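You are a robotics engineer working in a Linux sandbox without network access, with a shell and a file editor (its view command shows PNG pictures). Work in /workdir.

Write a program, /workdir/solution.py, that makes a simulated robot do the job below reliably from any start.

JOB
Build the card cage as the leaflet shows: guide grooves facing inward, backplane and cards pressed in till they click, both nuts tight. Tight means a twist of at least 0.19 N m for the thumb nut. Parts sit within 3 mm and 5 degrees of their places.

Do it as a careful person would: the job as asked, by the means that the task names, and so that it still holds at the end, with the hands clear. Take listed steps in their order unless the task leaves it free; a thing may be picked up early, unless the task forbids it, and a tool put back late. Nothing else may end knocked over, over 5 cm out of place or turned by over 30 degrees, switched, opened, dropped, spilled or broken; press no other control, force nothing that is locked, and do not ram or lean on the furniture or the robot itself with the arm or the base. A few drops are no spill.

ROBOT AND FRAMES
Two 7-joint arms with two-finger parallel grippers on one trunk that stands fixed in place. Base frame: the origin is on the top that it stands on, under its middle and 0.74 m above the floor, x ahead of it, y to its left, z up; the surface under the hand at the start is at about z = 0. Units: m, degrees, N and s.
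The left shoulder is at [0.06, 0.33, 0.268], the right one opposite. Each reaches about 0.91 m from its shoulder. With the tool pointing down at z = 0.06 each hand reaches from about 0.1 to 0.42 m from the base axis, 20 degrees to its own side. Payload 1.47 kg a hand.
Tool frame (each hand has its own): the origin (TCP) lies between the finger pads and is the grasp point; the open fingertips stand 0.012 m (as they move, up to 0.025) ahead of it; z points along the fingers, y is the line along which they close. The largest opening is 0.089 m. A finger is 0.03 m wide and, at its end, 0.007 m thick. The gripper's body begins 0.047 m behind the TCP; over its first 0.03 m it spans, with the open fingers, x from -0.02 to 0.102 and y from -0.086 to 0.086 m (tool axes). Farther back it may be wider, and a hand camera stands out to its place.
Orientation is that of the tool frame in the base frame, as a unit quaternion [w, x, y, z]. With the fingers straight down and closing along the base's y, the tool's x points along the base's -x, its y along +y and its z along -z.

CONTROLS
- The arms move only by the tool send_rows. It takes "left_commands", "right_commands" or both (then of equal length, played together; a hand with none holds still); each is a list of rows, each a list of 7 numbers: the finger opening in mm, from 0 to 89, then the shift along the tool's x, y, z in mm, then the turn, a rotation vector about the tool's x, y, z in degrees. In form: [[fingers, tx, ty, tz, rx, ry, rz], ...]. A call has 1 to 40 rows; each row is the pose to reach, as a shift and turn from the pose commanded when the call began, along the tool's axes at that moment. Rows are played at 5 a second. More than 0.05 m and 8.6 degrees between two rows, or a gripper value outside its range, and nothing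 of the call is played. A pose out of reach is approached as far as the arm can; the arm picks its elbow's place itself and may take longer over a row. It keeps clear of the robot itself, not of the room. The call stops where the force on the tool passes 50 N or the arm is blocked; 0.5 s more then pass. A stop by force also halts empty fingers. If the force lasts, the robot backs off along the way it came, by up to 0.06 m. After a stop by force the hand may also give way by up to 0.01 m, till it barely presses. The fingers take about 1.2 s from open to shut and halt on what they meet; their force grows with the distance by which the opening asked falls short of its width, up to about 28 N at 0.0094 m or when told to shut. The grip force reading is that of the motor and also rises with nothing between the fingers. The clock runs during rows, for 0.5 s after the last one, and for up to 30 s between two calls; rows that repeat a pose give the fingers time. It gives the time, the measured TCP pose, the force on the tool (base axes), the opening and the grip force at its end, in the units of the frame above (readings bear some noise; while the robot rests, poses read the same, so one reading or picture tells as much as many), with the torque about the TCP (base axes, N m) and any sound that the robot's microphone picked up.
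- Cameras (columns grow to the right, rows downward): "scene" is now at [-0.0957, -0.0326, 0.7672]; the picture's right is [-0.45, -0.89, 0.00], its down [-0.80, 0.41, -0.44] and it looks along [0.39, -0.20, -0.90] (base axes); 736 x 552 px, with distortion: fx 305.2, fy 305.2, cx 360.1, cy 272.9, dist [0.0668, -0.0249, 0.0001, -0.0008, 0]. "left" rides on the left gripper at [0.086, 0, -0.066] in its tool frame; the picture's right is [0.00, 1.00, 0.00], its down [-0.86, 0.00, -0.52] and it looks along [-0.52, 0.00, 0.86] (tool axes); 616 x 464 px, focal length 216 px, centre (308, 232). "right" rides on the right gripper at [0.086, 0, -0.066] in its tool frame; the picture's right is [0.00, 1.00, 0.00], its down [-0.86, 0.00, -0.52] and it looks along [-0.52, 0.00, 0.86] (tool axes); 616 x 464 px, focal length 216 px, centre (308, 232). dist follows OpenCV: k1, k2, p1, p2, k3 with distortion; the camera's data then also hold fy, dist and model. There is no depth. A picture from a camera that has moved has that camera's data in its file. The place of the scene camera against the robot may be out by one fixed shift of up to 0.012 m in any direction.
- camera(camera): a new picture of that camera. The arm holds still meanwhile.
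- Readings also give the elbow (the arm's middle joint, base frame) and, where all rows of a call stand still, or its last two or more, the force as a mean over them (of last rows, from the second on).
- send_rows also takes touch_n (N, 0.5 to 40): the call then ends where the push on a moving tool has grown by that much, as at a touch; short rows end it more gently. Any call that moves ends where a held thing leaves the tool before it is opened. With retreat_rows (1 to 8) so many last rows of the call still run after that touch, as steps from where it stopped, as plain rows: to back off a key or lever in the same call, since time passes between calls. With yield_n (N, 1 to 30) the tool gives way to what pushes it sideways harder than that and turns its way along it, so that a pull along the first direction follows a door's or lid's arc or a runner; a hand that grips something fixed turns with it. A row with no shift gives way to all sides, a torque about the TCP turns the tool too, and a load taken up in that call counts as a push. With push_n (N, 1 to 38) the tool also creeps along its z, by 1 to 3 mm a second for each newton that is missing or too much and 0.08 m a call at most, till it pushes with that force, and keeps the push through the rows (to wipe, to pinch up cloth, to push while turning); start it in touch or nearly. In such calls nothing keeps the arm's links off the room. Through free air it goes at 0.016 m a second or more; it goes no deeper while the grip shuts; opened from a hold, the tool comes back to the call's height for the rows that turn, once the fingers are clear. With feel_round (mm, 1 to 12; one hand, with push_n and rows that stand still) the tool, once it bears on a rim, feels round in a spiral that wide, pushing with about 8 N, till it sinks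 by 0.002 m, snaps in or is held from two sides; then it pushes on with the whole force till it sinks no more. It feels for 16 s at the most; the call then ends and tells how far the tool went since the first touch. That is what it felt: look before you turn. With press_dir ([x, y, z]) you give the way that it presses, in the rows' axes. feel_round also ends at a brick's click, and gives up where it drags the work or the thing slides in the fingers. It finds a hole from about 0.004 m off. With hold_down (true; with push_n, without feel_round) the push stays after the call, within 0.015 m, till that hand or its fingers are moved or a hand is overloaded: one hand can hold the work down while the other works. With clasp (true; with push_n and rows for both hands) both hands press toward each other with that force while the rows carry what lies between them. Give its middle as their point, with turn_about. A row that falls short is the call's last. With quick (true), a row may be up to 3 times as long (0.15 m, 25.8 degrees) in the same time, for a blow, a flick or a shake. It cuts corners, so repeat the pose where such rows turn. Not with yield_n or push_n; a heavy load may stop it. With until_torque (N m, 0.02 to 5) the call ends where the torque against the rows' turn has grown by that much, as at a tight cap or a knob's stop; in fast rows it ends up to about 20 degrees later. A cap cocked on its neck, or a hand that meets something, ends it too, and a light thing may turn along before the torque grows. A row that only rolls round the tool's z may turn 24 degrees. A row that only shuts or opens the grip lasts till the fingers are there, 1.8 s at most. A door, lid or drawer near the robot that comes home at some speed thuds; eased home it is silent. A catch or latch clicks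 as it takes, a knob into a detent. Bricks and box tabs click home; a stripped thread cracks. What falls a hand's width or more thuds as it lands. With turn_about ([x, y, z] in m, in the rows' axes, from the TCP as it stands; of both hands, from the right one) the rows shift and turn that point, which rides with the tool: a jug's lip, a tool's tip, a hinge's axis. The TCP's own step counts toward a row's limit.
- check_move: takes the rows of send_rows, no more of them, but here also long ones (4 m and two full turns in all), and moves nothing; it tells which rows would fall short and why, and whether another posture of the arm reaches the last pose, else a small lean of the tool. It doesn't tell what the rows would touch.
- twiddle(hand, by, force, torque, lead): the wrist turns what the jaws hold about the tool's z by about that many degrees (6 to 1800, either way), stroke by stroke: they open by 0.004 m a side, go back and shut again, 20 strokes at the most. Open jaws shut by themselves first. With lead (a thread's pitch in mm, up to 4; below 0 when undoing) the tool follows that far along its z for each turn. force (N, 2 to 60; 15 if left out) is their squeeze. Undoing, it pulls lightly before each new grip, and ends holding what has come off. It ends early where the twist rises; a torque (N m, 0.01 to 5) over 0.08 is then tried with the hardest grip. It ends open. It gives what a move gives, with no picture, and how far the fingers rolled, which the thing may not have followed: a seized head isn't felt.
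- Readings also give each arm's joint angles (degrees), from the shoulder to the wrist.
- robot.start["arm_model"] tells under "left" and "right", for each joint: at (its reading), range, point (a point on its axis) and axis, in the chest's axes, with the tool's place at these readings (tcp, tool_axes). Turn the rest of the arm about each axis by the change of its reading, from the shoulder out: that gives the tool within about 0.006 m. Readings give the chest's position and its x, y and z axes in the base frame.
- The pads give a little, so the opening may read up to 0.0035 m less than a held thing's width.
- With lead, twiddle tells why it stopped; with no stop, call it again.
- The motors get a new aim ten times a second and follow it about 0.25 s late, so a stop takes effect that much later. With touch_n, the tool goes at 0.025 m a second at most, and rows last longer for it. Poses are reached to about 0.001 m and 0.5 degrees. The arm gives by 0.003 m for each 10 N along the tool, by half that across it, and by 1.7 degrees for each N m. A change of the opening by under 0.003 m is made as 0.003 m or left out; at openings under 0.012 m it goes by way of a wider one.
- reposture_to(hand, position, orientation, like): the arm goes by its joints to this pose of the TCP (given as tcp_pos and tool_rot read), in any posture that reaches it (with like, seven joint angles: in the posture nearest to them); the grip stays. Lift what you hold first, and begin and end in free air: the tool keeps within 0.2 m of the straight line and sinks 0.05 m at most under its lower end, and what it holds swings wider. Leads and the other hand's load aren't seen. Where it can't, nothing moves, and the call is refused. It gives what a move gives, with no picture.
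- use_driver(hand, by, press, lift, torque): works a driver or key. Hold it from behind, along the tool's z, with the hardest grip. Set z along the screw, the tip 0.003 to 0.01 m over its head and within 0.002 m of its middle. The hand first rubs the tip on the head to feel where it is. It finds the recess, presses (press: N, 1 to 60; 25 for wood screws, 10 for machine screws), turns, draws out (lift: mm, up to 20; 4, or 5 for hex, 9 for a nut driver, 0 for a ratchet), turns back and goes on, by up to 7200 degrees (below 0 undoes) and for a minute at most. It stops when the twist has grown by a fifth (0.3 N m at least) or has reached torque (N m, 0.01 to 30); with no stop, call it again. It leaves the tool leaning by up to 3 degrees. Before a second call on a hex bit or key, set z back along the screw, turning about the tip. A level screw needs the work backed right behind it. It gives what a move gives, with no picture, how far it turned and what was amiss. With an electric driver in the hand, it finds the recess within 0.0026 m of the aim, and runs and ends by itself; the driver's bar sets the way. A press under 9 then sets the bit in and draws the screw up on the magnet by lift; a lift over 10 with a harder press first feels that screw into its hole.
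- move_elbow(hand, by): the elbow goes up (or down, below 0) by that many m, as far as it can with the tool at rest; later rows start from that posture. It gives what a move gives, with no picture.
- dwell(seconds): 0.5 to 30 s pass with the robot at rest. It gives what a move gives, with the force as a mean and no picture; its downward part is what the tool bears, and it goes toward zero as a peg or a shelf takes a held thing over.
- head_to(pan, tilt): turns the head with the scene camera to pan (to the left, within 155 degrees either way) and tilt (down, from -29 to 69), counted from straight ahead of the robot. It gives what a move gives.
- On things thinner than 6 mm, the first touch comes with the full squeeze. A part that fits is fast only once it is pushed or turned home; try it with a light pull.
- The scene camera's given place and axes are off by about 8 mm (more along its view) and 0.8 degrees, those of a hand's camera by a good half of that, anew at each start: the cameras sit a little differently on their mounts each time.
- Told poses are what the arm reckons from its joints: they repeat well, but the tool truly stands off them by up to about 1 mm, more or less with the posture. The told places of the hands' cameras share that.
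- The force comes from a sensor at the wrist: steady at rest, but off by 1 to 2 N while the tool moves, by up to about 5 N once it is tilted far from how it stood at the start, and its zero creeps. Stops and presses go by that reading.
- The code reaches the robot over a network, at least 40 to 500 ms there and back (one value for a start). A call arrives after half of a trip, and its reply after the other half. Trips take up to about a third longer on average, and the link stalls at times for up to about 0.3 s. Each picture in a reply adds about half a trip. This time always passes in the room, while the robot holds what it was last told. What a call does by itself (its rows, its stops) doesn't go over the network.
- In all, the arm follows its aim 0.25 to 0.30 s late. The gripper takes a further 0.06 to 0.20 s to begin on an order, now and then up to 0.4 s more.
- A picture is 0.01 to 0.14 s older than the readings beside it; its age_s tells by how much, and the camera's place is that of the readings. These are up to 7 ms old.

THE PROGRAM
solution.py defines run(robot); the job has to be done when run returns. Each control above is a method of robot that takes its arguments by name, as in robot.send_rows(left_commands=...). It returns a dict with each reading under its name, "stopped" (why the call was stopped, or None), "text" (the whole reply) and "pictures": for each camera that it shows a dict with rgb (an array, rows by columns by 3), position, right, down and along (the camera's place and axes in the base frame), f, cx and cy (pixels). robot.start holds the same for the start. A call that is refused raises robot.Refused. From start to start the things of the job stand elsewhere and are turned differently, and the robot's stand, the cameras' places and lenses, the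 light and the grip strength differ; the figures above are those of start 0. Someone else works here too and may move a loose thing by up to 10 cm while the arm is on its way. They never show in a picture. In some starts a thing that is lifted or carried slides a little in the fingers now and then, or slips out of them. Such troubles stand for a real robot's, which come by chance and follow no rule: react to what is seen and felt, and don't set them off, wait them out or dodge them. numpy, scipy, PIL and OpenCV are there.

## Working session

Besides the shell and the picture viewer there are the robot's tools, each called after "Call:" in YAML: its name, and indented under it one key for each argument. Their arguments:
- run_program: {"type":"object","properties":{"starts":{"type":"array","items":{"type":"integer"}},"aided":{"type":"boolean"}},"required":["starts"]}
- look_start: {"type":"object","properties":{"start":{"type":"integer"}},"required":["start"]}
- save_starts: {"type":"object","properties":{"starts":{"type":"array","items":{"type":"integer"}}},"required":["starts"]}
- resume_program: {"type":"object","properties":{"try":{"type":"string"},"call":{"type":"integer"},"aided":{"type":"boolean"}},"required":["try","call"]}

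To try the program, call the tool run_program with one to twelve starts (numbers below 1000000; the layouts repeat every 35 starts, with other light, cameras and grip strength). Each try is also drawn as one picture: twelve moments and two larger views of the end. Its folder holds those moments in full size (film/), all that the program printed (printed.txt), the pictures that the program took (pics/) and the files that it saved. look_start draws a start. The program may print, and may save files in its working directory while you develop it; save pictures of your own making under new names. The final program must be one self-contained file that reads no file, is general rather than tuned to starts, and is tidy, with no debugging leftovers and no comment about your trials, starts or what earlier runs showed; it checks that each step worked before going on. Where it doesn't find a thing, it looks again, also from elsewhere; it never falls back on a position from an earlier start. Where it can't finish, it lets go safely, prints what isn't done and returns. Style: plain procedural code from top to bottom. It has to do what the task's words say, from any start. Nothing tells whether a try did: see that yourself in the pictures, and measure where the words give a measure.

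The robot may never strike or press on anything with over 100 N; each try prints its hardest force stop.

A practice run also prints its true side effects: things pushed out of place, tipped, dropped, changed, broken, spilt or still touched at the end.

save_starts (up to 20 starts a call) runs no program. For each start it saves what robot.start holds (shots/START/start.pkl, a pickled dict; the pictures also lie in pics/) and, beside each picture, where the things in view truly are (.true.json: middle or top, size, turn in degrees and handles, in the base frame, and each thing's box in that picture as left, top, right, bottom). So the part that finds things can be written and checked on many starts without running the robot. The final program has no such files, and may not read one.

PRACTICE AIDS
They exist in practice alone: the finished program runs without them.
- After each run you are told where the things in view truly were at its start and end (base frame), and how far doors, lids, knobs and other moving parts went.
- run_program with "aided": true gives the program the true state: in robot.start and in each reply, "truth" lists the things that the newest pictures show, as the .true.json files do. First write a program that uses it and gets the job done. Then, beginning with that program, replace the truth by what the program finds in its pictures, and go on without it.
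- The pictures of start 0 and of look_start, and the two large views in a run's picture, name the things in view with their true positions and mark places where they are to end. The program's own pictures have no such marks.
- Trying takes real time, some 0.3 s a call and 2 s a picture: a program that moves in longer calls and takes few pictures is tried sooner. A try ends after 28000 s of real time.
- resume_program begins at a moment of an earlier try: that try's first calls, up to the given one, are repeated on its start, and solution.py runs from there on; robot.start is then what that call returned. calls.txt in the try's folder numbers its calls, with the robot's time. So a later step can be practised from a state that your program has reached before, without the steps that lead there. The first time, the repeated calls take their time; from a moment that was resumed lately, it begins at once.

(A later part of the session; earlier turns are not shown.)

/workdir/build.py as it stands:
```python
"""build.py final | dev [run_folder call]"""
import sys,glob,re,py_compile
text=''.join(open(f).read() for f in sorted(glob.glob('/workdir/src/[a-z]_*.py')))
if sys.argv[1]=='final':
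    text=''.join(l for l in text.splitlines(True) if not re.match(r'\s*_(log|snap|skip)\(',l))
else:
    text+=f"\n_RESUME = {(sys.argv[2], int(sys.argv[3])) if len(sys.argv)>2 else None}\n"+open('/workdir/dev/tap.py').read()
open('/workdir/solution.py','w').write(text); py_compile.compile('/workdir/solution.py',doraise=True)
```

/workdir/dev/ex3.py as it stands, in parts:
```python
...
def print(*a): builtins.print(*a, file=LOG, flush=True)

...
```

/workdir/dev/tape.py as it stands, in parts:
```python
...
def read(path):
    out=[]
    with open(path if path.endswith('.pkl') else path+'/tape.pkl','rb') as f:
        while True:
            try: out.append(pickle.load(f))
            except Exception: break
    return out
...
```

View /tmp/m.png

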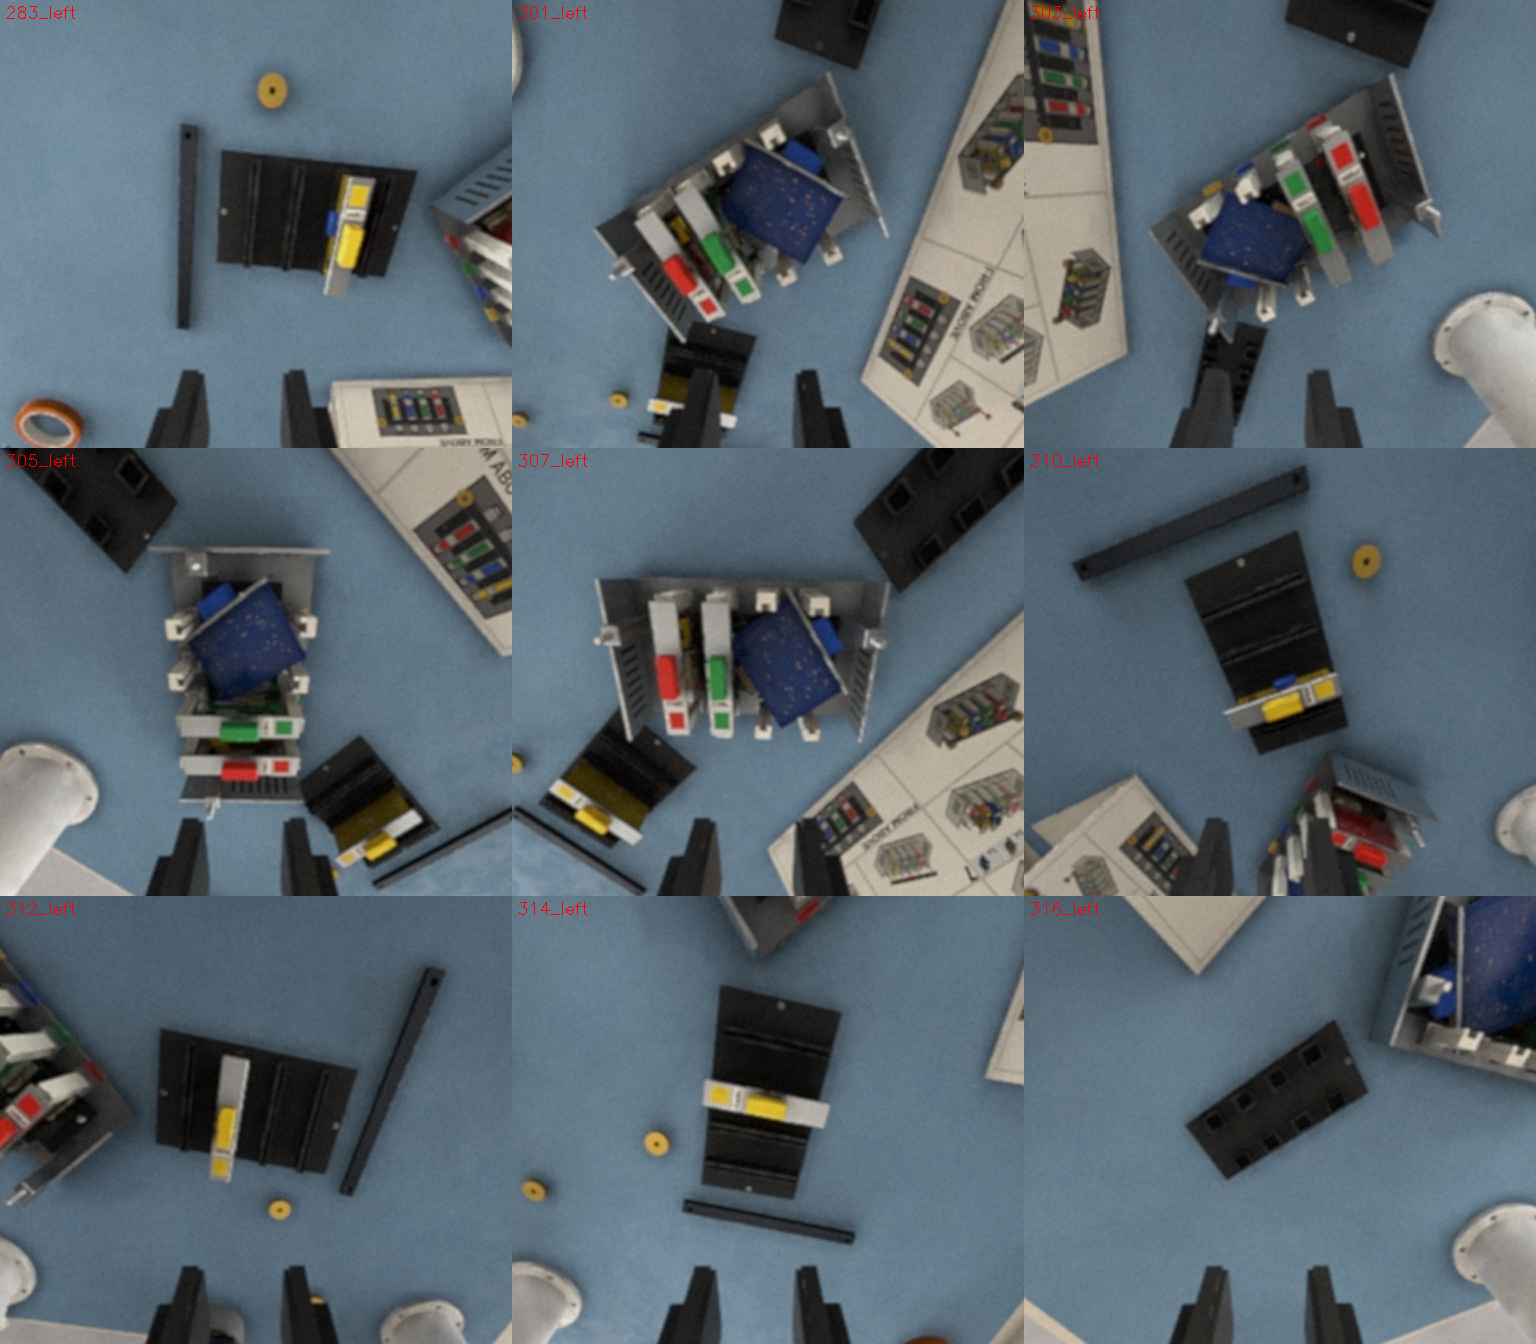

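```bash
cd /workdir && python3 build.py dev && cat dev/sum.py dev/lg.sh dev/tape.py
```

```text
import sys,glob,re
for d in sorted(glob.glob(f'/workdir/runs/{sys.argv[1]}_start*'),key=lambda d:int(d.split('start')[-1])):
    s=int(d.split('start')[-1]); L=open(d+'/log.txt').read().split('\n') if glob.glob(d+'/log.txt') else []
    P=[l for l in open(d+'/printed.txt').read().split('\n') if l]
    part='survey'; ev=[]; fmax=0; nud=0
    for l in L:
        if l.startswith('===='): part=l[5:].split(' at ')[0]
        if l.startswith('survey: missing') and "[]" not in l[:20]: ev.append(l[8:l.index('mounts')])
        if 'SLID' in l: ev.append(f'slid({part})')
        if l.startswith('SHIFT'): ev.append('shift')
        if 'REFUSED' in l: ev.append(f'refused({part})')
        if 'way round' in l and not l.endswith(' 0'): ev.append(f'clash{l.split()[-1]}({part})')
        if 'let in' in l and '(0.0, 0.0)' not in l: ev.append(f'nudge({part})')
        if l.startswith('PLAN') and l.strip().endswith('True'): ev.append(f'relay({part})')
    print(s,f'L{s%35}',' '.join(ev),'||',' | '.join(p[:90] for p in P))
#!/bin/bash
# lg.sh run 'from label' nlines [all]
if [ -z "$4" ]; then grep -v '^  \[' runs/$1/log.txt | grep -v ' cand '; else cat runs/$1/log.txt; fi | grep -A"$3" -m1 "==== $2" | cut -c1-${W:-165}
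import pickle,cv2,numpy as np,glob,sys
sys.path.insert(0,'/workdir')
np.set_printoptions(precision=2,suppress=True,linewidth=200)
def read(path):
    out=[]
    with open(path if path.endswith('.pkl') else path+'/tape.pkl','rb') as f:
        while True:
            try: out.append(pickle.load(f))
            except Exception: break
    return out
def pic_of(r,h):
    p=dict(r['pictures'][h]); p['rgb']=cv2.imdecode(p['png'],1); return p
def src(*names,g=None):
    for n in names: exec(compile(open(glob.glob(f'/workdir/src/{n}_*.py')[0]).read(),n,'exec'),g)
```

Call:
run_program:
  starts: [87,85,83,91]
  aided: true

```text
start 87: the program ran to its end; ended at 862 s after 609 calls; force stops 0; side effects: none; picture: runs/036_start87/film.png
truly, at the start (base frame, m): cage chassis middle [0.271, 0.201, 0.064], turned -8.0 degrees; card guide middle [0.568, 0.358, 0.048], turned 45.0 degrees; card guide middle [0.54, 0.33, 0.048], turned 45.0 degrees; card guide middle [0.512, 0.301, 0.048], turned 45.0 degrees; card guide middle [0.484, 0.273, 0.048], turned 45.0 degrees; card guide middle [0.605, 0.321, 0.048], turned -135.0 degrees; card guide middle [0.577, 0.293, 0.048], turned -135.0 degrees; card guide middle [0.549, 0.265, 0.048], turned -135.0 degrees; card guide middle [0.52, 0.236, 0.048], turned -135.0 degrees; hold-down bar middle [0.01, 0.172, 0.006], turned -55.0 degrees; backplane middle [0.407, 0.493, 0.008], turned 33.0 degrees; red card middle [0.158, -0.047, 0.053], turned -135.0 degrees; green card middle [0.22, 0.015, 0.053], turned -135.0 degrees; blue card middle [0.127, -0.079, 0.053], turned -135.0 degrees; yellow card middle [0.189, -0.016, 0.053], turned -135.0 degrees; thumb nut middle [0.044, -0.143, 0.007], turned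 -141.0 degrees
truly, at the end (base frame, m): cage chassis middle [0.284, 0.198, 0.064], turned -6.0 degrees; card guide middle [0.349, 0.243, 0.053], turned -7.0 degrees; card guide middle [0.309, 0.247, 0.053], turned -6.0 degrees; card guide middle [0.27, 0.251, 0.053], turned -6.0 degrees; card guide middle [0.23, 0.256, 0.053], turned -6.0 degrees; card guide middle [0.338, 0.14, 0.053], turned 174.0 degrees; card guide middle [0.299, 0.144, 0.053], turned 174.0 degrees; card guide middle [0.259, 0.148, 0.053], turned 174.0 degrees; card guide middle [0.219, 0.152, 0.053], turned 174.0 degrees; hold-down bar middle [0.01, 0.172, 0.006], turned -55.0 degrees; backplane middle [0.284, 0.198, 0.022], turned -6.0 degrees; red card middle [0.224, 0.204, 0.07], turned -6.0 degrees; green card middle [0.264, 0.2, 0.07], turned -6.0 degrees; blue card middle [0.304, 0.196, 0.07], turned -6.0 degrees; yellow card middle [0.344, 0.191, 0.07], turned -6.0 degrees; thumb nut middle [0.044, -0.143, 0.007], turned -141.0 degrees
blue card: stopped in row 6 (right hand): the held thing left the tool; the commanded pose is now the measured one
blue card: stopped in row 6 (left hand): the held thing left the tool; the commanded pose is now the measured one
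bar: the left arm does not reach
bar: reposture_to was refused: it found no way there; nothing moved
bar: the bar does not go in
bar: the bar does not go in
bar: the left arm does not reach
bar: the left arm does not reach
bar: reposture_to was refused: it found no way there; nothing moved
not done: bar, first nut, second nut

start 85: the program ran to its end; ended at 956 s after 451 calls; force stops 0; side effects: none; picture: runs/036_start85/film.png
truly, at the start (base frame, m): cage chassis middle [0.23, 0.165, 0.064], turned 178.0 degrees; card guide middle [0.299, 0.505, 0.048], turned 90.0 degrees; card guide middle [0.299, 0.465, 0.048], turned 90.0 degrees; card guide middle [0.299, 0.425, 0.048], turned 90.0 degrees; card guide middle [0.299, 0.385, 0.048], turned 90.0 degrees; card guide middle [0.351, 0.505, 0.048], turned -90.0 degrees; card guide middle [0.351, 0.465, 0.048], turned -90.0 degrees; card guide middle [0.351, 0.425, 0.048], turned -90.0 degrees; card guide middle [0.351, 0.385, 0.048], turned -90.0 degrees; hold-down bar middle [0.043, -0.084, 0.006], turned 3.0 degrees; backplane middle [0.116, 0.462, 0.008], turned 166.0 degrees; red card middle [0.295, -0.072, 0.053], turned -90.0 degrees; green card middle [0.295, 0.016, 0.053], turned -90.0 degrees; blue card middle [0.295, -0.116, 0.053], turned -90.0 degrees; yellow card middle [0.295, -0.028, 0.053], turned -90.0 degrees; thumb nut middle [0.12, 0.006, 0.007], turned 11.0 degrees
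truly, at the end (base frame, m): cage chassis middle [0.23, 0.166, 0.064], turned 178.0 degrees; card guide middle [0.168, 0.116, 0.053], turned 178.0 degrees; card guide middle [0.208, 0.114, 0.053], turned 178.0 degrees; card guide middle [0.248, 0.113, 0.053], turned 178.0 degrees; card guide middle [0.288, 0.112, 0.053], turned 178.0 degrees; card guide middle [0.172, 0.219, 0.053], turned -2.0 degrees; card guide middle [0.212, 0.218, 0.053], turned -2.0 degrees; card guide middle [0.252, 0.217, 0.053], turned -2.0 degrees; card guide middle [0.292, 0.216, 0.053], turned -2.0 degrees; hold-down bar middle [0.23, 0.135, 0.109], turned -2.0 degrees; backplane middle [0.23, 0.166, 0.022], turned 178.0 degrees; red card middle [0.29, 0.164, 0.07], turned 178.0 degrees; green card middle [0.25, 0.165, 0.07], turned 178.0 degrees; blue card middle [0.21, 0.166, 0.07], turned 178.0 degrees; yellow card middle [0.17, 0.168, 0.07], turned 178.0 degrees; thumb nut middle [0.125, 0.139, 0.122], turned -65.0 degrees
backplane: the left arm does not reach
backplane: the left arm does not reach
backplane: the left arm does not reach
backplane: the left arm does not reach
the cage is built

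start 83: the program ran to its end; ended at 988 s after 382 calls; force stops 0; side effects: none; picture: runs/036_start83/film.png
truly, at the start (base frame, m): cage chassis middle [0.308, 0.259, 0.064], turned 130.0 degrees; card guide middle [0.349, 0.555, 0.048], turned 90.0 degrees; card guide middle [0.349, 0.515, 0.048], turned 90.0 degrees; card guide middle [0.349, 0.475, 0.048], turned 90.0 degrees; card guide middle [0.349, 0.435, 0.048], turned 90.0 degrees; card guide middle [0.401, 0.555, 0.048], turned -90.0 degrees; card guide middle [0.401, 0.515, 0.048], turned -90.0 degrees; card guide middle [0.401, 0.475, 0.048], turned -90.0 degrees; card guide middle [0.401, 0.435, 0.048], turned -90.0 degrees; hold-down bar middle [0.301, -0.131, 0.006], turned 165.0 degrees; backplane middle [0.091, 0.501, 0.008], turned 84.0 degrees; red card middle [0.345, -0.022, 0.053], turned -90.0 degrees; green card middle [0.345, 0.066, 0.053], turned -90.0 degrees; blue card middle [0.345, -0.066, 0.053], turned -90.0 degrees; yellow card middle [0.345, 0.022, 0.053], turned -90.0 degrees; thumb nut middle [0.315, -0.206, 0.007], turned 23.0 degrees
truly, at the end (base frame, m): cage chassis middle [0.308, 0.259, 0.064], turned 130.0 degrees; card guide middle [0.229, 0.271, 0.053], turned 130.0 degrees; card guide middle [0.255, 0.241, 0.053], turned 130.0 degrees; card guide middle [0.281, 0.21, 0.053], turned 130.0 degrees; card guide middle [0.306, 0.18, 0.053], turned 130.0 degrees; card guide middle [0.309, 0.338, 0.053], turned -50.0 degrees; card guide middle [0.361, 0.277, 0.053], turned -50.0 degrees; card guide middle [0.386, 0.246, 0.053], turned -50.0 degrees; hold-down bar middle [0.285, 0.24, 0.109], turned 130.0 degrees; backplane middle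 [0.308, 0.259, 0.022], turned 130.0 degrees; red card middle [0.346, 0.213, 0.07], turned 130.0 degrees; green card middle [0.321, 0.244, 0.07], turned 130.0 degrees; blue card middle [0.295, 0.274, 0.07], turned 130.0 degrees; yellow card middle [0.269, 0.305, 0.07], turned 130.0 degrees; thumb nut middle [0.351, 0.16, 0.122], turned 50.0 degrees; thumb nut middle [0.218, 0.32, 0.122], turned -28.0 degrees
backplane: the backplane is not where it was
the cage is built

start 91: the program ran to its end; ended at 841 s after 396 calls; force stops 0; side effects: none; picture: runs/036_start91/film.png
truly, at the start (base frame, m): cage chassis middle [0.349, 0.252, 0.064], turned 45.0 degrees; card guide middle [0.349, 0.555, 0.048], turned 90.0 degrees; card guide middle [0.349, 0.515, 0.048], turned 90.0 degrees; card guide middle [0.349, 0.475, 0.048], turned 90.0 degrees; card guide middle [0.349, 0.435, 0.048], turned 90.0 degrees; card guide middle [0.401, 0.555, 0.048], turned -90.0 degrees; card guide middle [0.401, 0.515, 0.048], turned -90.0 degrees; card guide middle [0.401, 0.475, 0.048], turned -90.0 degrees; card guide middle [0.401, 0.435, 0.048], turned -90.0 degrees; hold-down bar middle [0.381, -0.137, 0.006], turned -2.0 degrees; backplane middle [0.176, 0.459, 0.008], turned 3.0 degrees; red card middle [0.345, -0.022, 0.053], turned -90.0 degrees; green card middle [0.345, 0.066, 0.053], turned -90.0 degrees; blue card middle [0.345, -0.066, 0.053], turned -90.0 degrees; yellow card middle [0.345, 0.022, 0.053], turned -90.0 degrees; thumb nut middle [0.089, -0.144, 0.007], turned 64.0 degrees
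truly, at the end (base frame, m): cage chassis middle [0.348, 0.252, 0.064], turned 45.0 degrees; card guide middle [0.354, 0.332, 0.053], turned 45.0 degrees; card guide middle [0.326, 0.303, 0.053], turned 45.0 degrees; card guide middle [0.298, 0.275, 0.053], turned 45.0 degrees; card guide middle [0.269, 0.247, 0.053], turned 45.0 degrees; card guide middle [0.427, 0.258, 0.053], turned -135.0 degrees; card guide middle [0.399, 0.23, 0.053], turned -135.0 degrees; card guide middle [0.371, 0.201, 0.053], turned -135.0 degrees; card guide middle [0.343, 0.173, 0.053], turned -135.0 degrees; hold-down bar middle [0.328, 0.274, 0.109], turned 45.0 degrees; backplane middle [0.348, 0.252, 0.022], turned 45.0 degrees; red card middle [0.306, 0.21, 0.07], turned 45.0 degrees; green card middle [0.334, 0.238, 0.07], turned 45.0 degrees; blue card middle [0.363, 0.266, 0.07], turned 45.0 degrees; yellow card middle [0.391, 0.295, 0.07], turned 45.0 degrees; thumb nut middle [0.401, 0.347, 0.122], turned -141.0 degrees
red card: stopped in row 6 (right hand): the held thing left the tool; the commanded pose is now the measured one
yellow card: stopped in row 6 (left hand): the held thing left the tool; the commanded pose is now the measured one
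the cage is built
```

```bash
cd /workdir; W=230 dev/lg.sh 036_start87 'install bar' 150 all | grep -v camera | head -130; grep '====' runs/036_start87/log.txt | tail -8
```

```text
==== guide 6 at call 151
==== guide 7 at call 169
==== guide 8 at call 187
==== red card at call 212
==== green card at call 238
==== blue card at call 259
==== yellow card at call 325
==== bar at call 347
```

```bash
cd /workdir && W=215 dev/lg.sh 036_start87 'bar at call 347' 175 all | grep -v camera | sed -e 's/M=\[[^]]*\]//' | head -120
```

```text
==== bar at call 347
PLAN bar left 106 [  0.   -37.1   32.08 116.4  116.4  -20.53] (167.3, -107.5) (249.1, -24.3) 
  [348] 518s repo r  p=[ 160.1 -145.6  329.7] F=[-0.1, 0.0, -0.1]  g=26.0  
  [349] 522s repo r  p=[   5.2 -532.8  329.8] F=[0.1, 0.0, -0.2]  g=26.0  
  [350] 523s repo r  p=[ -39.3 -697.3  329.9] F=[0.0, -0.1, -0.1]  g=26.0  
  [351] 525s repo l  p=[  6.5 532.6 329.8] F=[0.4, 0.1, -0.1]  g=26.0  
  [352] 530s repo l  p=[-41.9 146.2 329.6] F=[0.2, -0.1, -0.5]  g=26.0  
   way round 1 6
  [353] 532s repo l  p=[-11.7 200.9 178.2] F=[1.2, -0.4, 0.7]  g=26.0  
   refit bar 0.94 [-0.83 -0.33  0.62 -0.07  0.09  0.13] TRUE-EST [-0.3 -0.9  0.4] yaw -179.8 tilt 0
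   cand bar [ 10.18 171.29  34.82] 0.63 0.93
  [355] 533s send l  p=[-10.5 201.4 178.3] F=[1.1, -0.3, 0.5]  g=30.0  
  [356] 535s send l  p=[-10.4 201.3  52.4] F=[1.2, -0.2, 0.8]  g=30.0  
   refit bar 0.9 [ 0.36 -2.48 -1.15 -0.   -0.   -0.02] TRUE-EST [-0.6  1.6  1.5] yaw -179.8 tilt 0
  [358] 536s send l {'touch_n': 5} p=[-11.8 203.4  48. ] F=[1.1, -0.4, 0.5]  g=30.0  left hand out of reach, approached as far as the arm can: row 2 (row 2: the arm would meet the robot's body; s
TROUBLE bar the left arm does not reach 
  [359] 538s send l  p=[-11.8 203.3  48.1] F=[1.1, -0.4, 0.6]  g=30.0  
  [360] 538s send l  p=[-11.8 203.3  48.1] F=[1.1, -0.3, 0.5]  g=38.0  
  [361] 540s send l  p=[-11.5 203.4 178. ] F=[1.2, -0.3, 0.3]  g=38.0  
   way round 3 4
  [362] 544s repo l  p=[-59.8 131.8 297.1] F=[0.5, 0.2, -0.3]  g=38.0  
  [363] 546s repo l  p=[-84.6 141.5 408.4] F=[0.3, -0.1, -0.4]  g=38.0  
  [364] 548s repo l  p=[-17.4  92.2 330. ] F=[0.1, 0.2, -0.4]  g=38.0  
   way round 2 22
  [366] 550s repo l  p=[-108.2  149.   380.1] F=[0.1, 0.0, -0.4]  g=38.0  
  [366] reposture_to REFUSED it found no way there; nothing moved
  [367] 551s send l  p=[-107.9  149.   400.5] F=[0.2, 0.3, -0.4]  g=38.0  
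  [368] 552s move l {'by': 0.2} p=[-107.9  148.9  400.4] F=[0.2, 0.3, -0.5]  g=38.0  left hand out of reach, approached as far as the arm can: row 1
  [368] reposture_to REFUSED it found no way there; nothing moved
   way round 2 5
  [369] 555s repo l  p=[-165.8  226.7  328.8] F=[0.2, 0.0, -0.3]  g=38.0  
  [369] reposture_to REFUSED it found no way there; nothing moved
  [370] 556s send l  p=[-165.6  226.7  349.5] F=[0.1, 0.2, -0.3]  g=38.0  
  [371] 557s move l {'by': 0.2} p=[-165.6  226.7  349.3] F=[0.3, 0.1, -0.4]  g=38.0  left hand out of reach, approached as far as the arm can: row 1
  [371] reposture_to REFUSED it found no way there; nothing moved
   way round 2 5
  [372] 561s repo l  p=[-265.4  261.5  316.7] F=[0.4, 0.1, -0.3]  g=38.0  
  [372] reposture_to REFUSED it found no way there; nothing moved
  [373] 562s send l  p=[-265.2  261.6  336.4] F=[0.4, 0.1, -0.3]  g=38.0  
  [374] 562s move l {'by': 0.2} p=[-265.5  261.7  336.6] F=[0.3, 0.2, -0.3]  g=38.0  left hand out of reach, approached as far as the arm can: row 1
  [374] reposture_to REFUSED it found no way there; nothing moved
   way round 2 4
  [375] 565s repo l  p=[-214.3  285.7  302.3] F=[0.1, 0.2, -0.2]  g=38.0  
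  [375] reposture_to REFUSED it found no way there; nothing moved
  [376] 566s send l  p=[-214.3  285.3  322.3] F=[0.2, 0.3, -0.5]  g=38.0  
  [377] 567s move l {'by': 0.2} p=[-214.4  285.4  322.2] F=[0.3, 0.3, -0.5]  g=38.0  left hand out of reach, approached as far as the arm can: row 1
  [377] reposture_to REFUSED it found no way there; nothing moved
TROUBLE bar reposture_to was refused: it found no way there; nothing moved 
  [378] 569s send l  p=[-214.4  285.4  322.2] F=[0.3, 0.4, -0.5]  g=38.0  
LOST bar [    0.     0. -5000.     0.     0.     0.]
  [379] 570s send l  p=[-214.4  285.4  322.1] F=[0.4, 0.2, -0.5]  g=46.0  
   way round 3 6
  [380] 573s repo l  p=[-357.3  127.7  377.1] F=[0.2, 0.1, -0.6]  g=46.0  
  [380] reposture_to REFUSED it found no way there; nothing moved
  [381] 574s send l  p=[-357.7  128.6  396.9] F=[0.1, -0.1, -0.6]  g=46.0  
  [382] 575s move l {'by': 0.2} p=[-357.7  128.7  397.2] F=[0.1, -0.1, -0.6]  g=46.0  left hand out of reach, approached as far as the arm can: row 1
  [382] reposture_to REFUSED it found no way there; nothing moved
   way round 4 5
  [383] 580s repo l  p=[-357.7   95.1  302.3] F=[0.2, 0.2, -0.3]  g=46.0  
  [384] 585s repo l  p=[407.2  61.  261.8] F=[0.1, 0.1, -0.4]  g=46.0  
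  [385] 590s repo l  p=[339.4  -2.5 290.6] F=[0.3, 0.1, -0.4]  g=46.0  
  [386] 595s repo l  p=[288.1 226.9 330.3] F=[0.3, 0.1, -0.5]  g=46.0  
  [388] 598s repo l  p=[288.4 226.9 329.8] F=[0.2, 0.1, -0.3]  g=46.0  
  [390] 602s repo l  p=[288.1 227.2 329.7] F=[0.2, 0.2, -0.1]  g=46.0  
   refit cage 0.68 [ 0.54 -0.35  0.47 -0.    0.    0.19] TRUE-EST [-0.4  0.9 -1. ] yaw -0.1 tilt 0
   refit cage 0.58 [-0.02  0.4   0.33 -0.   -0.   -0.04] TRUE-EST [-0.4  0.5 -1.3] yaw -0.0 tilt 0
   refit cage 0.67 [-0.1  -0.42 -0.33  0.    0.    0.05] TRUE-EST [-0.3  0.9 -1. ] yaw -0.1 tilt 0
   locate bar cage 0.07 [-0.62 -0.71  0.01  0.18 -0.03 -2.19] TRUE-EST [ -93.   267.1 -104.8] yaw -46.9 tilt 0
   locate bar cage 0.09 [-2.4  -0.89  6.47  3.3  -0.48 -1.72] TRUE-EST [ -89.8  262.  -125.1] yaw -47.3 tilt 0
   locate bar cage 0.11 [-2.16  4.87  8.84  3.94  0.25 -1.52] TRUE-EST [ -87.5  255.  -131.1] yaw -47.5 tilt 0
  [392] 608s repo l  p=[284.  197.8 329.8] F=[0.2, 0.2, -0.3]  g=46.0  
  [394] 611s repo l  p=[284.1 197.4 330.6] F=[0.1, 0.2, -0.4]  g=46.0  
  [396] 614s repo l  p=[283.9 197.6 329.9] F=[0.3, 0.2, -0.4]  g=46.0  
  [398] 619s repo l  p=[283.7 197.4 330. ] F=[0.3, 0.1, -0.4]  g=46.0  
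  [400] 622s repo l  p=[284.1 198.1 329.5] F=[0.2, 0.3, -0.4]  g=46.0  
  [402] 625s repo l  p=[284.1 197.6 329.5] F=[0.3, 0.2, -0.4]  g=46.0  
   rest bar [0.78 0.66 0.78 0.6 ] [ 23.79 161.46  35.  ]
   rest bar [0.76 0.68 0.88 0.71] [  23.79  161.46 -145.  ]
   way round 2 7
  [404] 632s repo l  p=[445.4 189.4 289.8] F=[0.1, 0.3, -0.4]  g=46.0  
  [405] 635s repo l  p=[ -8.4 146.3 168.3] F=[0.3, 0.4, -0.5]  g=46.0  
  [406] 636s send l  p=[ -8.3 146.4 125.9] F=[0.3, 0.2, -0.5]  g=70.0  
  [408] 638s send l  p=[ -8.3 146.4 168.6] F=[0.0, 0.6, -0.3]  g=70.0  
   way round 2 9
  [409] 640s repo l  p=[125.6 102.6 293.6] F=[0.2, 0.4, -0.6]  g=70.0  
  [410] 641s repo l  p=[ 33.1 139.1 168.4] F=[0.3, 0.3, -0.5]  g=70.0  
  [411] 642s send l  p=[ 33.1 139.1 125.4] F=[0.2, 0.2, -0.3]  g=70.0  
  [413] 644s send l  p=[ 33.7 138.9 168.3] F=[0.1, 0.2, -0.5]  g=70.0  
   rest bar [0.68 0.56 0.64 0.42] [  16.    163.32 -145.24]
FOUND bar [  13.4   166.46   -0.76    0.03   -0.   -145.21] TRUE-EST [-0.4 -6.5  0.8] yaw -179.8 tilt 0
PLAN bar left 49 [   0.      2.9    32.08  116.4  -116.4    20.53] (170.1, -105.9) (249.6, -24.4) 
   way round 1 27
  [414] 650s repo l  p=[ 15.3 164.1 178.7] F=[1.0, 0.0, 0.2]  g=70.0  
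  [415] 652s send l  p=[ 15.3 164.1 178.7] F=[1.0, 0.0, 0.3]  g=30.0  
  [416] 653s send l  p=[ 15.3 164.2  52.2] F=[1.0, -0.2, 0.7]  g=30.0  
   refit spot 0.81 [ 0.23  0.82 -0.14 -0.   -0.    0.04] 
  [418] 655s send l {'touch_n': 5} p=[ 15.7 163.3  31.3] F=[1.0, 0.0, 0.5]  g=30.0  
  [419] 656s send l  p=[ 15.7 163.3  31.3] F=[0.9, -0.5, 0.5]  g=16.0  
  [420] 658s send l  p=[ 15.9 164.  182.6] F=[1.1, -0.2, -0.9]  g=16.0  
  [421] 660s repo l  p=[290.6 226.8 182.3] F=[0.2, -0.1, -1.4]  g=16.0  
   refit cage 0.76 [-0.17  0.51 -0.41 -0.   -0.    0.06] TRUE-EST [-0.1  0.4 -0.6] yaw -0.1 tilt 0
   load TRUE-EST [-0.2 -7.4  0.9] yaw -180.0 tilt 0
  [423] 661s send l  p=[290.4 226.5 182.3] F=[0.4, -0.1, -1.3]  g=16.0  
  [424] 662s send l  p=[290.2 227.5 172.2] F=[0.2, 0.1, -1.2]  g=16.0  
   refit cage 0.77 [ 0.38  0.31  0.05  0.    0.   -0.03] TRUE-EST [-0.5  0.1 -0.6] yaw -0.1 tilt 0
   load TRUE-EST [ 0.6 -7.5  1. ] yaw -179.9 tilt 0
  [426] 664s send l {'touch_n': 3.5} p=[290.6 227.2 159.5] F=[0.0, 0.1, 0.3]  g=16.0 STOP stopped in row 2 (left hand): the force on the tool changed by as much as was asked; the c 
   let in bar (0.0, 0.0) [ 0.22  0.1  23.65  0.24 -0.12 -0.14]
  [427] 666s send l  p=[291.2 227.5 210.8] F=[0.5, -0.2, -1.3]  g=16.0  
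  [429] 667s send l  p=[290.2 226.9 171.7] F=[0.2, 0.2, -1.3]  g=16.0  
   refit cage 0.76 [-0.14 -0.3  -0.09  0.   -0.    0.01] TRUE-EST [-0.3  0.4 -0.5] yaw -0.1 tilt 0
   load TRUE-EST [-0.1 -7.2  1.3] yaw 180.0 tilt 1
  [431] 669s send l {'touch_n': 3.5} p=[290.9 226.8 159.4] F=[-0.4, 0.2, 0.6]  g=16.0 STOP stopped in row 2 (left hand): the force on the tool changed by as much as was asked; the c 
   let in bar (0.0, 0.0) [ 0.23  0.38 23.66 -0.12 -0.   -0.06]
  [432] 670s send l  p=[290.  227.6 211.2] F=[0.4, 0.0, -1.3]  g=16.0  
  [434] 672s send l  p=[289.5 227.7 172. ] F=[0.2, -0.1, -1.2]  g=16.0  
   refit cage 0.75 [ 0.03  0.24  0.41 -0.    0.    0.  ] TRUE-EST [-0.4  0.2 -0.9] yaw -0.1 tilt 0
   load TRUE-EST [-0.  -7.5  1. ] yaw 179.7 tilt 0
  [436] 673s send l {'touch_n': 3.5} p=[291.7 227.2 159.5] F=[0.1, 0.2, 0.0]  g=16.0 STOP stopped in row 2 (left hand): the force on the tool changed by as much as was asked; the c 
   let in bar (0.0, 1.0) [-0.02  0.04 23.36 -0.24  0.05  0.28]
```

```bash
cd /workdir && cat > /tmp/txt.py <<'E'
import sys; sys.path.insert(0,'/workdir/dev')
from tape import *
T=read('runs/'+sys.argv[1])
n=0
for name,a,r in T[1:]:
    if isinstance(r,str): continue
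    n+=1
    if 'out of reach' in r.get('text','') and name=='send_rows':
        h='left' if 'left_commands' in a else 'right'
        print(n,[l for l in r['text'].split('\n') if 'out of reach' in l][0][:420], np.array(r[h+'_tcp_pos'])*1000, r[h+'_joint angles'], r[h+'_elbow'])
E
python3 /tmp/txt.py 036_start87; python3 /tmp/txt.py 036_start85;  W=215 dev/lg.sh 036_start85 'backplane at' 175 | grep -v refit | head -40; for d in runs/0[23]*_start*; do [ -f $d/log.txt ] && grep -H "send.*out of reach" $d/log.txt | sed -e 's/F=.*g=/ /' | cut -c1-230; done | tail -30
```

```text
358 left hand out of reach, approached as far as the arm can: row 2 (row 2: the arm would meet the robot's body; short by 0.017 m and 0.0 degrees) [-11.8 203.4  48. ] [92.1, -38.7, 13.0, 181.2, 27.8, 54.8, 26.3] [0.053, 0.4731, 0.5292]
540 left hand out of reach, approached as far as the arm can: row 1 (row 1: the arm would meet the robot's body; short by 0.004 m and 0.0 degrees) [ 12.6 167.   48.1] [85.3, -40.0, 21.9, 181.0, 28.7, 48.0, 24.8] [0.0279, 0.4789, 0.524]
570 left hand out of reach, approached as far as the arm can: row 1 (row 1: the arm would meet the robot's body; short by 0.003 m and 0.0 degrees) [-11.8 202.9  49.3] [92.4, -39.0, 12.7, 181.0, 27.2, 55.1, 26.7] [0.0541, 0.4748, 0.5281]
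48 left hand out of reach, approached as far as the arm can: row 2 (row 2: the arm would meet the robot's body; short by 0.017 m and 0.0 degrees) [250.  173.1  61.2] [11.8, -32.7, 26.0, 177.4, 59.4, 35.9, 73.4] [-0.061, 0.3321, 0.5398]
56 left hand out of reach, approached as far as the arm can: row 2 (row 2: the arm would meet the robot's body; short by 0.017 m and 0.0 degrees) [250.2 172.3  62.5] [12.0, -33.2, 26.1, 177.4, 59.1, 36.0, 74.4] [-0.063, 0.3321, 0.5389]
81 left hand out of reach, approached as far as the arm can: row 2 (row 2: the arm would meet the robot's body; short by 0.015 m and 0.0 degrees) [250.7 173.5  60.6] [11.8, -32.3, 26.0, 177.2, 59.2, 35.5, 73.4] [-0.059, 0.331, 0.541]
89 left hand out of reach, approached as far as the arm can: row 2 (row 2: the arm would meet the robot's body; short by 0.021 m and 0.0 degrees) [249.5 173.3  66. ] [11.5, -34.6, 25.8, 177.4, 57.7, 37.7, 75.3] [-0.0689, 0.3331, 0.5359]
==== backplane at call 34
PLAN backplane left 66 [ -20.     -8.87   32.12 -116.4   116.4    20.53] (143.3, 67.6) (237.3, -44.1) 
   load TRUE-EST [-0.2 -0.5  0.5] yaw 0.4 tilt 0
   load TRUE-EST [ 0.1 -0.3 -0.1] yaw -0.4 tilt 0
TROUBLE backplane the left arm does not reach 
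   load TRUE-EST [ 0.1 -0.7 -0.1] yaw -0.4 tilt 0
   load TRUE-EST [-0.2 -0.4  0.3] yaw 0.3 tilt 0
TROUBLE backplane the left arm does not reach 
   way round 3 0
   load TRUE-EST [0.1 0.  0.2] yaw -0.1 tilt 0
PLAN backplane left 80 [ -20.     -8.87   32.12 -116.4   116.4    20.53] (142.3, 66.8) (236.9, -44.2) 
   load TRUE-EST [ 0.4 -1.2  0.4] yaw -0.2 tilt 0
   load TRUE-EST [-0.6 -0.3  0.3] yaw -0.2 tilt 0
TROUBLE backplane the left arm does not reach 
   load TRUE-EST [ 0.1 -0.4  0.4] yaw 0.2 tilt 0
   load TRUE-EST [ 0.3 -1.   1. ] yaw 0.2 tilt 0
TROUBLE backplane the left arm does not reach 
   way round 3 0
   load TRUE-EST [ 0.  -0.6  0.4] yaw -0.4 tilt 0
PLAN backplane left 85 [  20.      6.13   32.12 -116.4   116.4    20.53] (142.1, 66.9) (611.0, -68.9) True
   way round 2 0
   load TRUE-EST [ 0.2 -0.5  0.5] yaw -0.2 tilt 0
PLAN backplane right 13 [  20.      9.     28.49 -127.28  127.28    0.  ] (237.7, 22.2) (523.3, 71.0) 
   load TRUE-EST [ 0.4 -0.5  0.1] yaw -0.5 tilt 0
   load TRUE-EST [-0.2 -0.9  0.6] yaw -0.4 tilt 0
   let in backplane (0.0, 0.0) [-0.13 -0.03  1.13  0.   -0.16  0.04]
   press 10 [-0.13 -0.13  1.03  0.   -0.16  0.04]
   press 18 [-0.23 -0.28  0.98  0.   -0.   -0.12]
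   press 24 [-0.38 -0.4   0.29 -0.33  0.16  0.04]
   press 29 [-0.12  0.19 -0.29 -0.16 -0.    0.04]
==== aside bar
==== aside first nut
==== aside second nut
==== guide 1 at call 144
PLAN guide 1 left 13 [  -0.     -0.     91.93 -127.28  127.28    0.  ] (244.5, 12.8) (316.3, -43.7) 
   load TRUE-EST [-0.1 -1.   1.2] yaw -0.4 tilt 0
   load TRUE-EST [-0.2 -0.5  1.2] yaw 0.1 tilt 0
   let in guide 1 (0.0, 0.0) [ 0.24 -0.04 -0.7   0.04  0.08  0.04]
==== guide 2 at call 166
PLAN guide 2 left 7 [  -0.     -0.     91.93 -127.28  127.28    0.  ] (256.9, 21.7) (287.8, -49.1) 
runs/028_start32/log.txt:  [399] 753s send r  p=[ 211.7 -211.5   82.7]  69.7  right hand out of reach, approached as far as the arm can: row 3 (row 3: the arm would meet the robot's body; short by 0.027 m and 0.0 degrees)
runs/036_start85/log.txt:  [48] 91s send l {'touch_n': 3.5} p=[250.  173.1  61.2]  12.2  left hand out of reach, approached as far as the arm can: row 2 (row 2: the arm would meet the robot's body; short by 0.017 m and 0.0 degrees
runs/036_start85/log.txt:  [56] 100s send l {'touch_n': 3.5} p=[250.2 172.3  62.5]  12.2  left hand out of reach, approached as far as the arm can: row 2 (row 2: the arm would meet the robot's body; short by 0.017 m and 0.0 degree
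runs/036_start85/log.txt:  [81] 132s send l {'touch_n': 3.5} p=[250.7 173.5  60.6]  12.2  left hand out of reach, approached as far as the arm can: row 2 (row 2: the arm would meet the robot's body; short by 0.015 m and 0.0 degree
runs/036_start85/log.txt:  [89] 140s send l {'touch_n': 3.5} p=[249.5 173.3  66. ]  12.2  left hand out of reach, approached as far as the arm can: row 2 (row 2: the arm would meet the robot's body; short by 0.021 m and 0.0 degree
runs/036_start87/log.txt:  [358] 536s send l {'touch_n': 5} p=[-11.8 203.4  48. ]  30.0  left hand out of reach, approached as far as the arm can: row 2 (row 2: the arm would meet the robot's body; short by 0.017 m and 0.0 degrees
runs/036_start87/log.txt:  [540] 779s send l {'touch_n': 5} p=[ 12.6 167.   48.1]  30.4  left hand out of reach, approached as far as the arm can: row 1 (row 1: the arm would meet the robot's body; short by 0.004 m and 0.0 degrees
runs/036_start87/log.txt:  [570] 831s send l {'touch_n': 5} p=[-11.8 202.9  49.3]  30.4  left hand out of reach, approached as far as the arm can: row 1 (row 1: the arm would meet the robot's body; short by 0.003 m and 0.0 degrees
```

```bash
cd /workdir && grep -n "way round" runs/03[046]_start*/log.txt | awk '$NF>0' | cut -d: -f1 | uniq -c; cat dev/t_plan.py | head -60
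```

```text
     12 runs/030_start68/log.txt
      1 runs/030_start74/log.txt
     22 runs/036_start87/log.txt
import sys; sys.path.insert(0,'/workdir/dev')
from vt import *
W=pickle.load(open('dev/W010.pkl','rb'))
def setup(s):
    reset(); list_things(); tr=truth(s); state['parked']={'right'}; state['home']=tr['cage'][:3,3]
    for n in ('cage','holder','rack','bar'): put(n,tr[n])
    put('backplane',tr['board'])
    for n,x in zip(('green','yellow','red','blue'),RACK_SLOTS): things[n+' card']['pose']=pose(x,0,4)
    if s in W: put('leaflet',W[s]['leaflet'])
    N=tr['nuts']+[W[s][n] for n in NUTS if s in W and W[s][n][2,3]>-100 and all(np.linalg.norm(W[s][n][:2,3]-T[:2,3])>20 for T in tr['nuts'])]
    for n,T in zip(NUTS,N): put(n,pose(*T[:2,3]))
    return len(N)
def lean_of(G): return int(round(np.degrees(np.arcsin(-G[2,0]))))
if __name__=='__main__':
  for s in [int(a) for a in sys.argv[1:]] or range(35):
    nn=setup(s); out=[]; t0=time.time()
    state['mat']=np.ones(MAP_SIZE[::-1])
    w=plan_shift()
    if w: put('cage',moved(where('cage'),w[2])); out.append(f'SHIFT {w[0]} {w[2].round(0)}')
    for n in ['backplane']+GUIDES+CARDS+['bar']+NUTS[:nn]:
        tag=''
        try:
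            choose_way(n,False); w=state['way']
            if 'relay' in w:
                tag=f"R({w['hand'][0]}>{w['goal'][0,3]:.0f},{w['goal'][1,3]:.0f})"; put(n,w['goal']); state['parked']=set(HANDS)-{w['hand']}; choose_way(n,False); w=state['way']
        except RuntimeError: out.append(f'{kind(n)[:2]}:FAIL'); put(n,where('cage')@seats(n)[0],'cage'); continue
        p=(w['cost'],w['hand'],w['start'],w['grip'],w['goal']); state['parked']=set(HANDS)-{p[1]}; put(n,p[4],'cage'); things[n]['seated']=True; l=lean_of(p[3])
        if n in NUTS: tag+=f'T{plan_twist(n)[0]:.0f}'
        out.append((kind(n)[:2]+':' if n in('backplane','guide 1','red card','bar','first nut') else '')+tag+p[1][0]+('y' if abs(p[3][1,1])>0.7 else '')+(f'@{p[3][1,3]:.0f}' if n=='bar' and abs(p[3][1,3])>25 else '')+(f'{l:+d}' if l else '')+(f'[{p[0]:.0f}]' if p[0]>25 else ''))
    print(s,' '.join(out),f'{time.time()-t0:.0f}s',flush=True)
```

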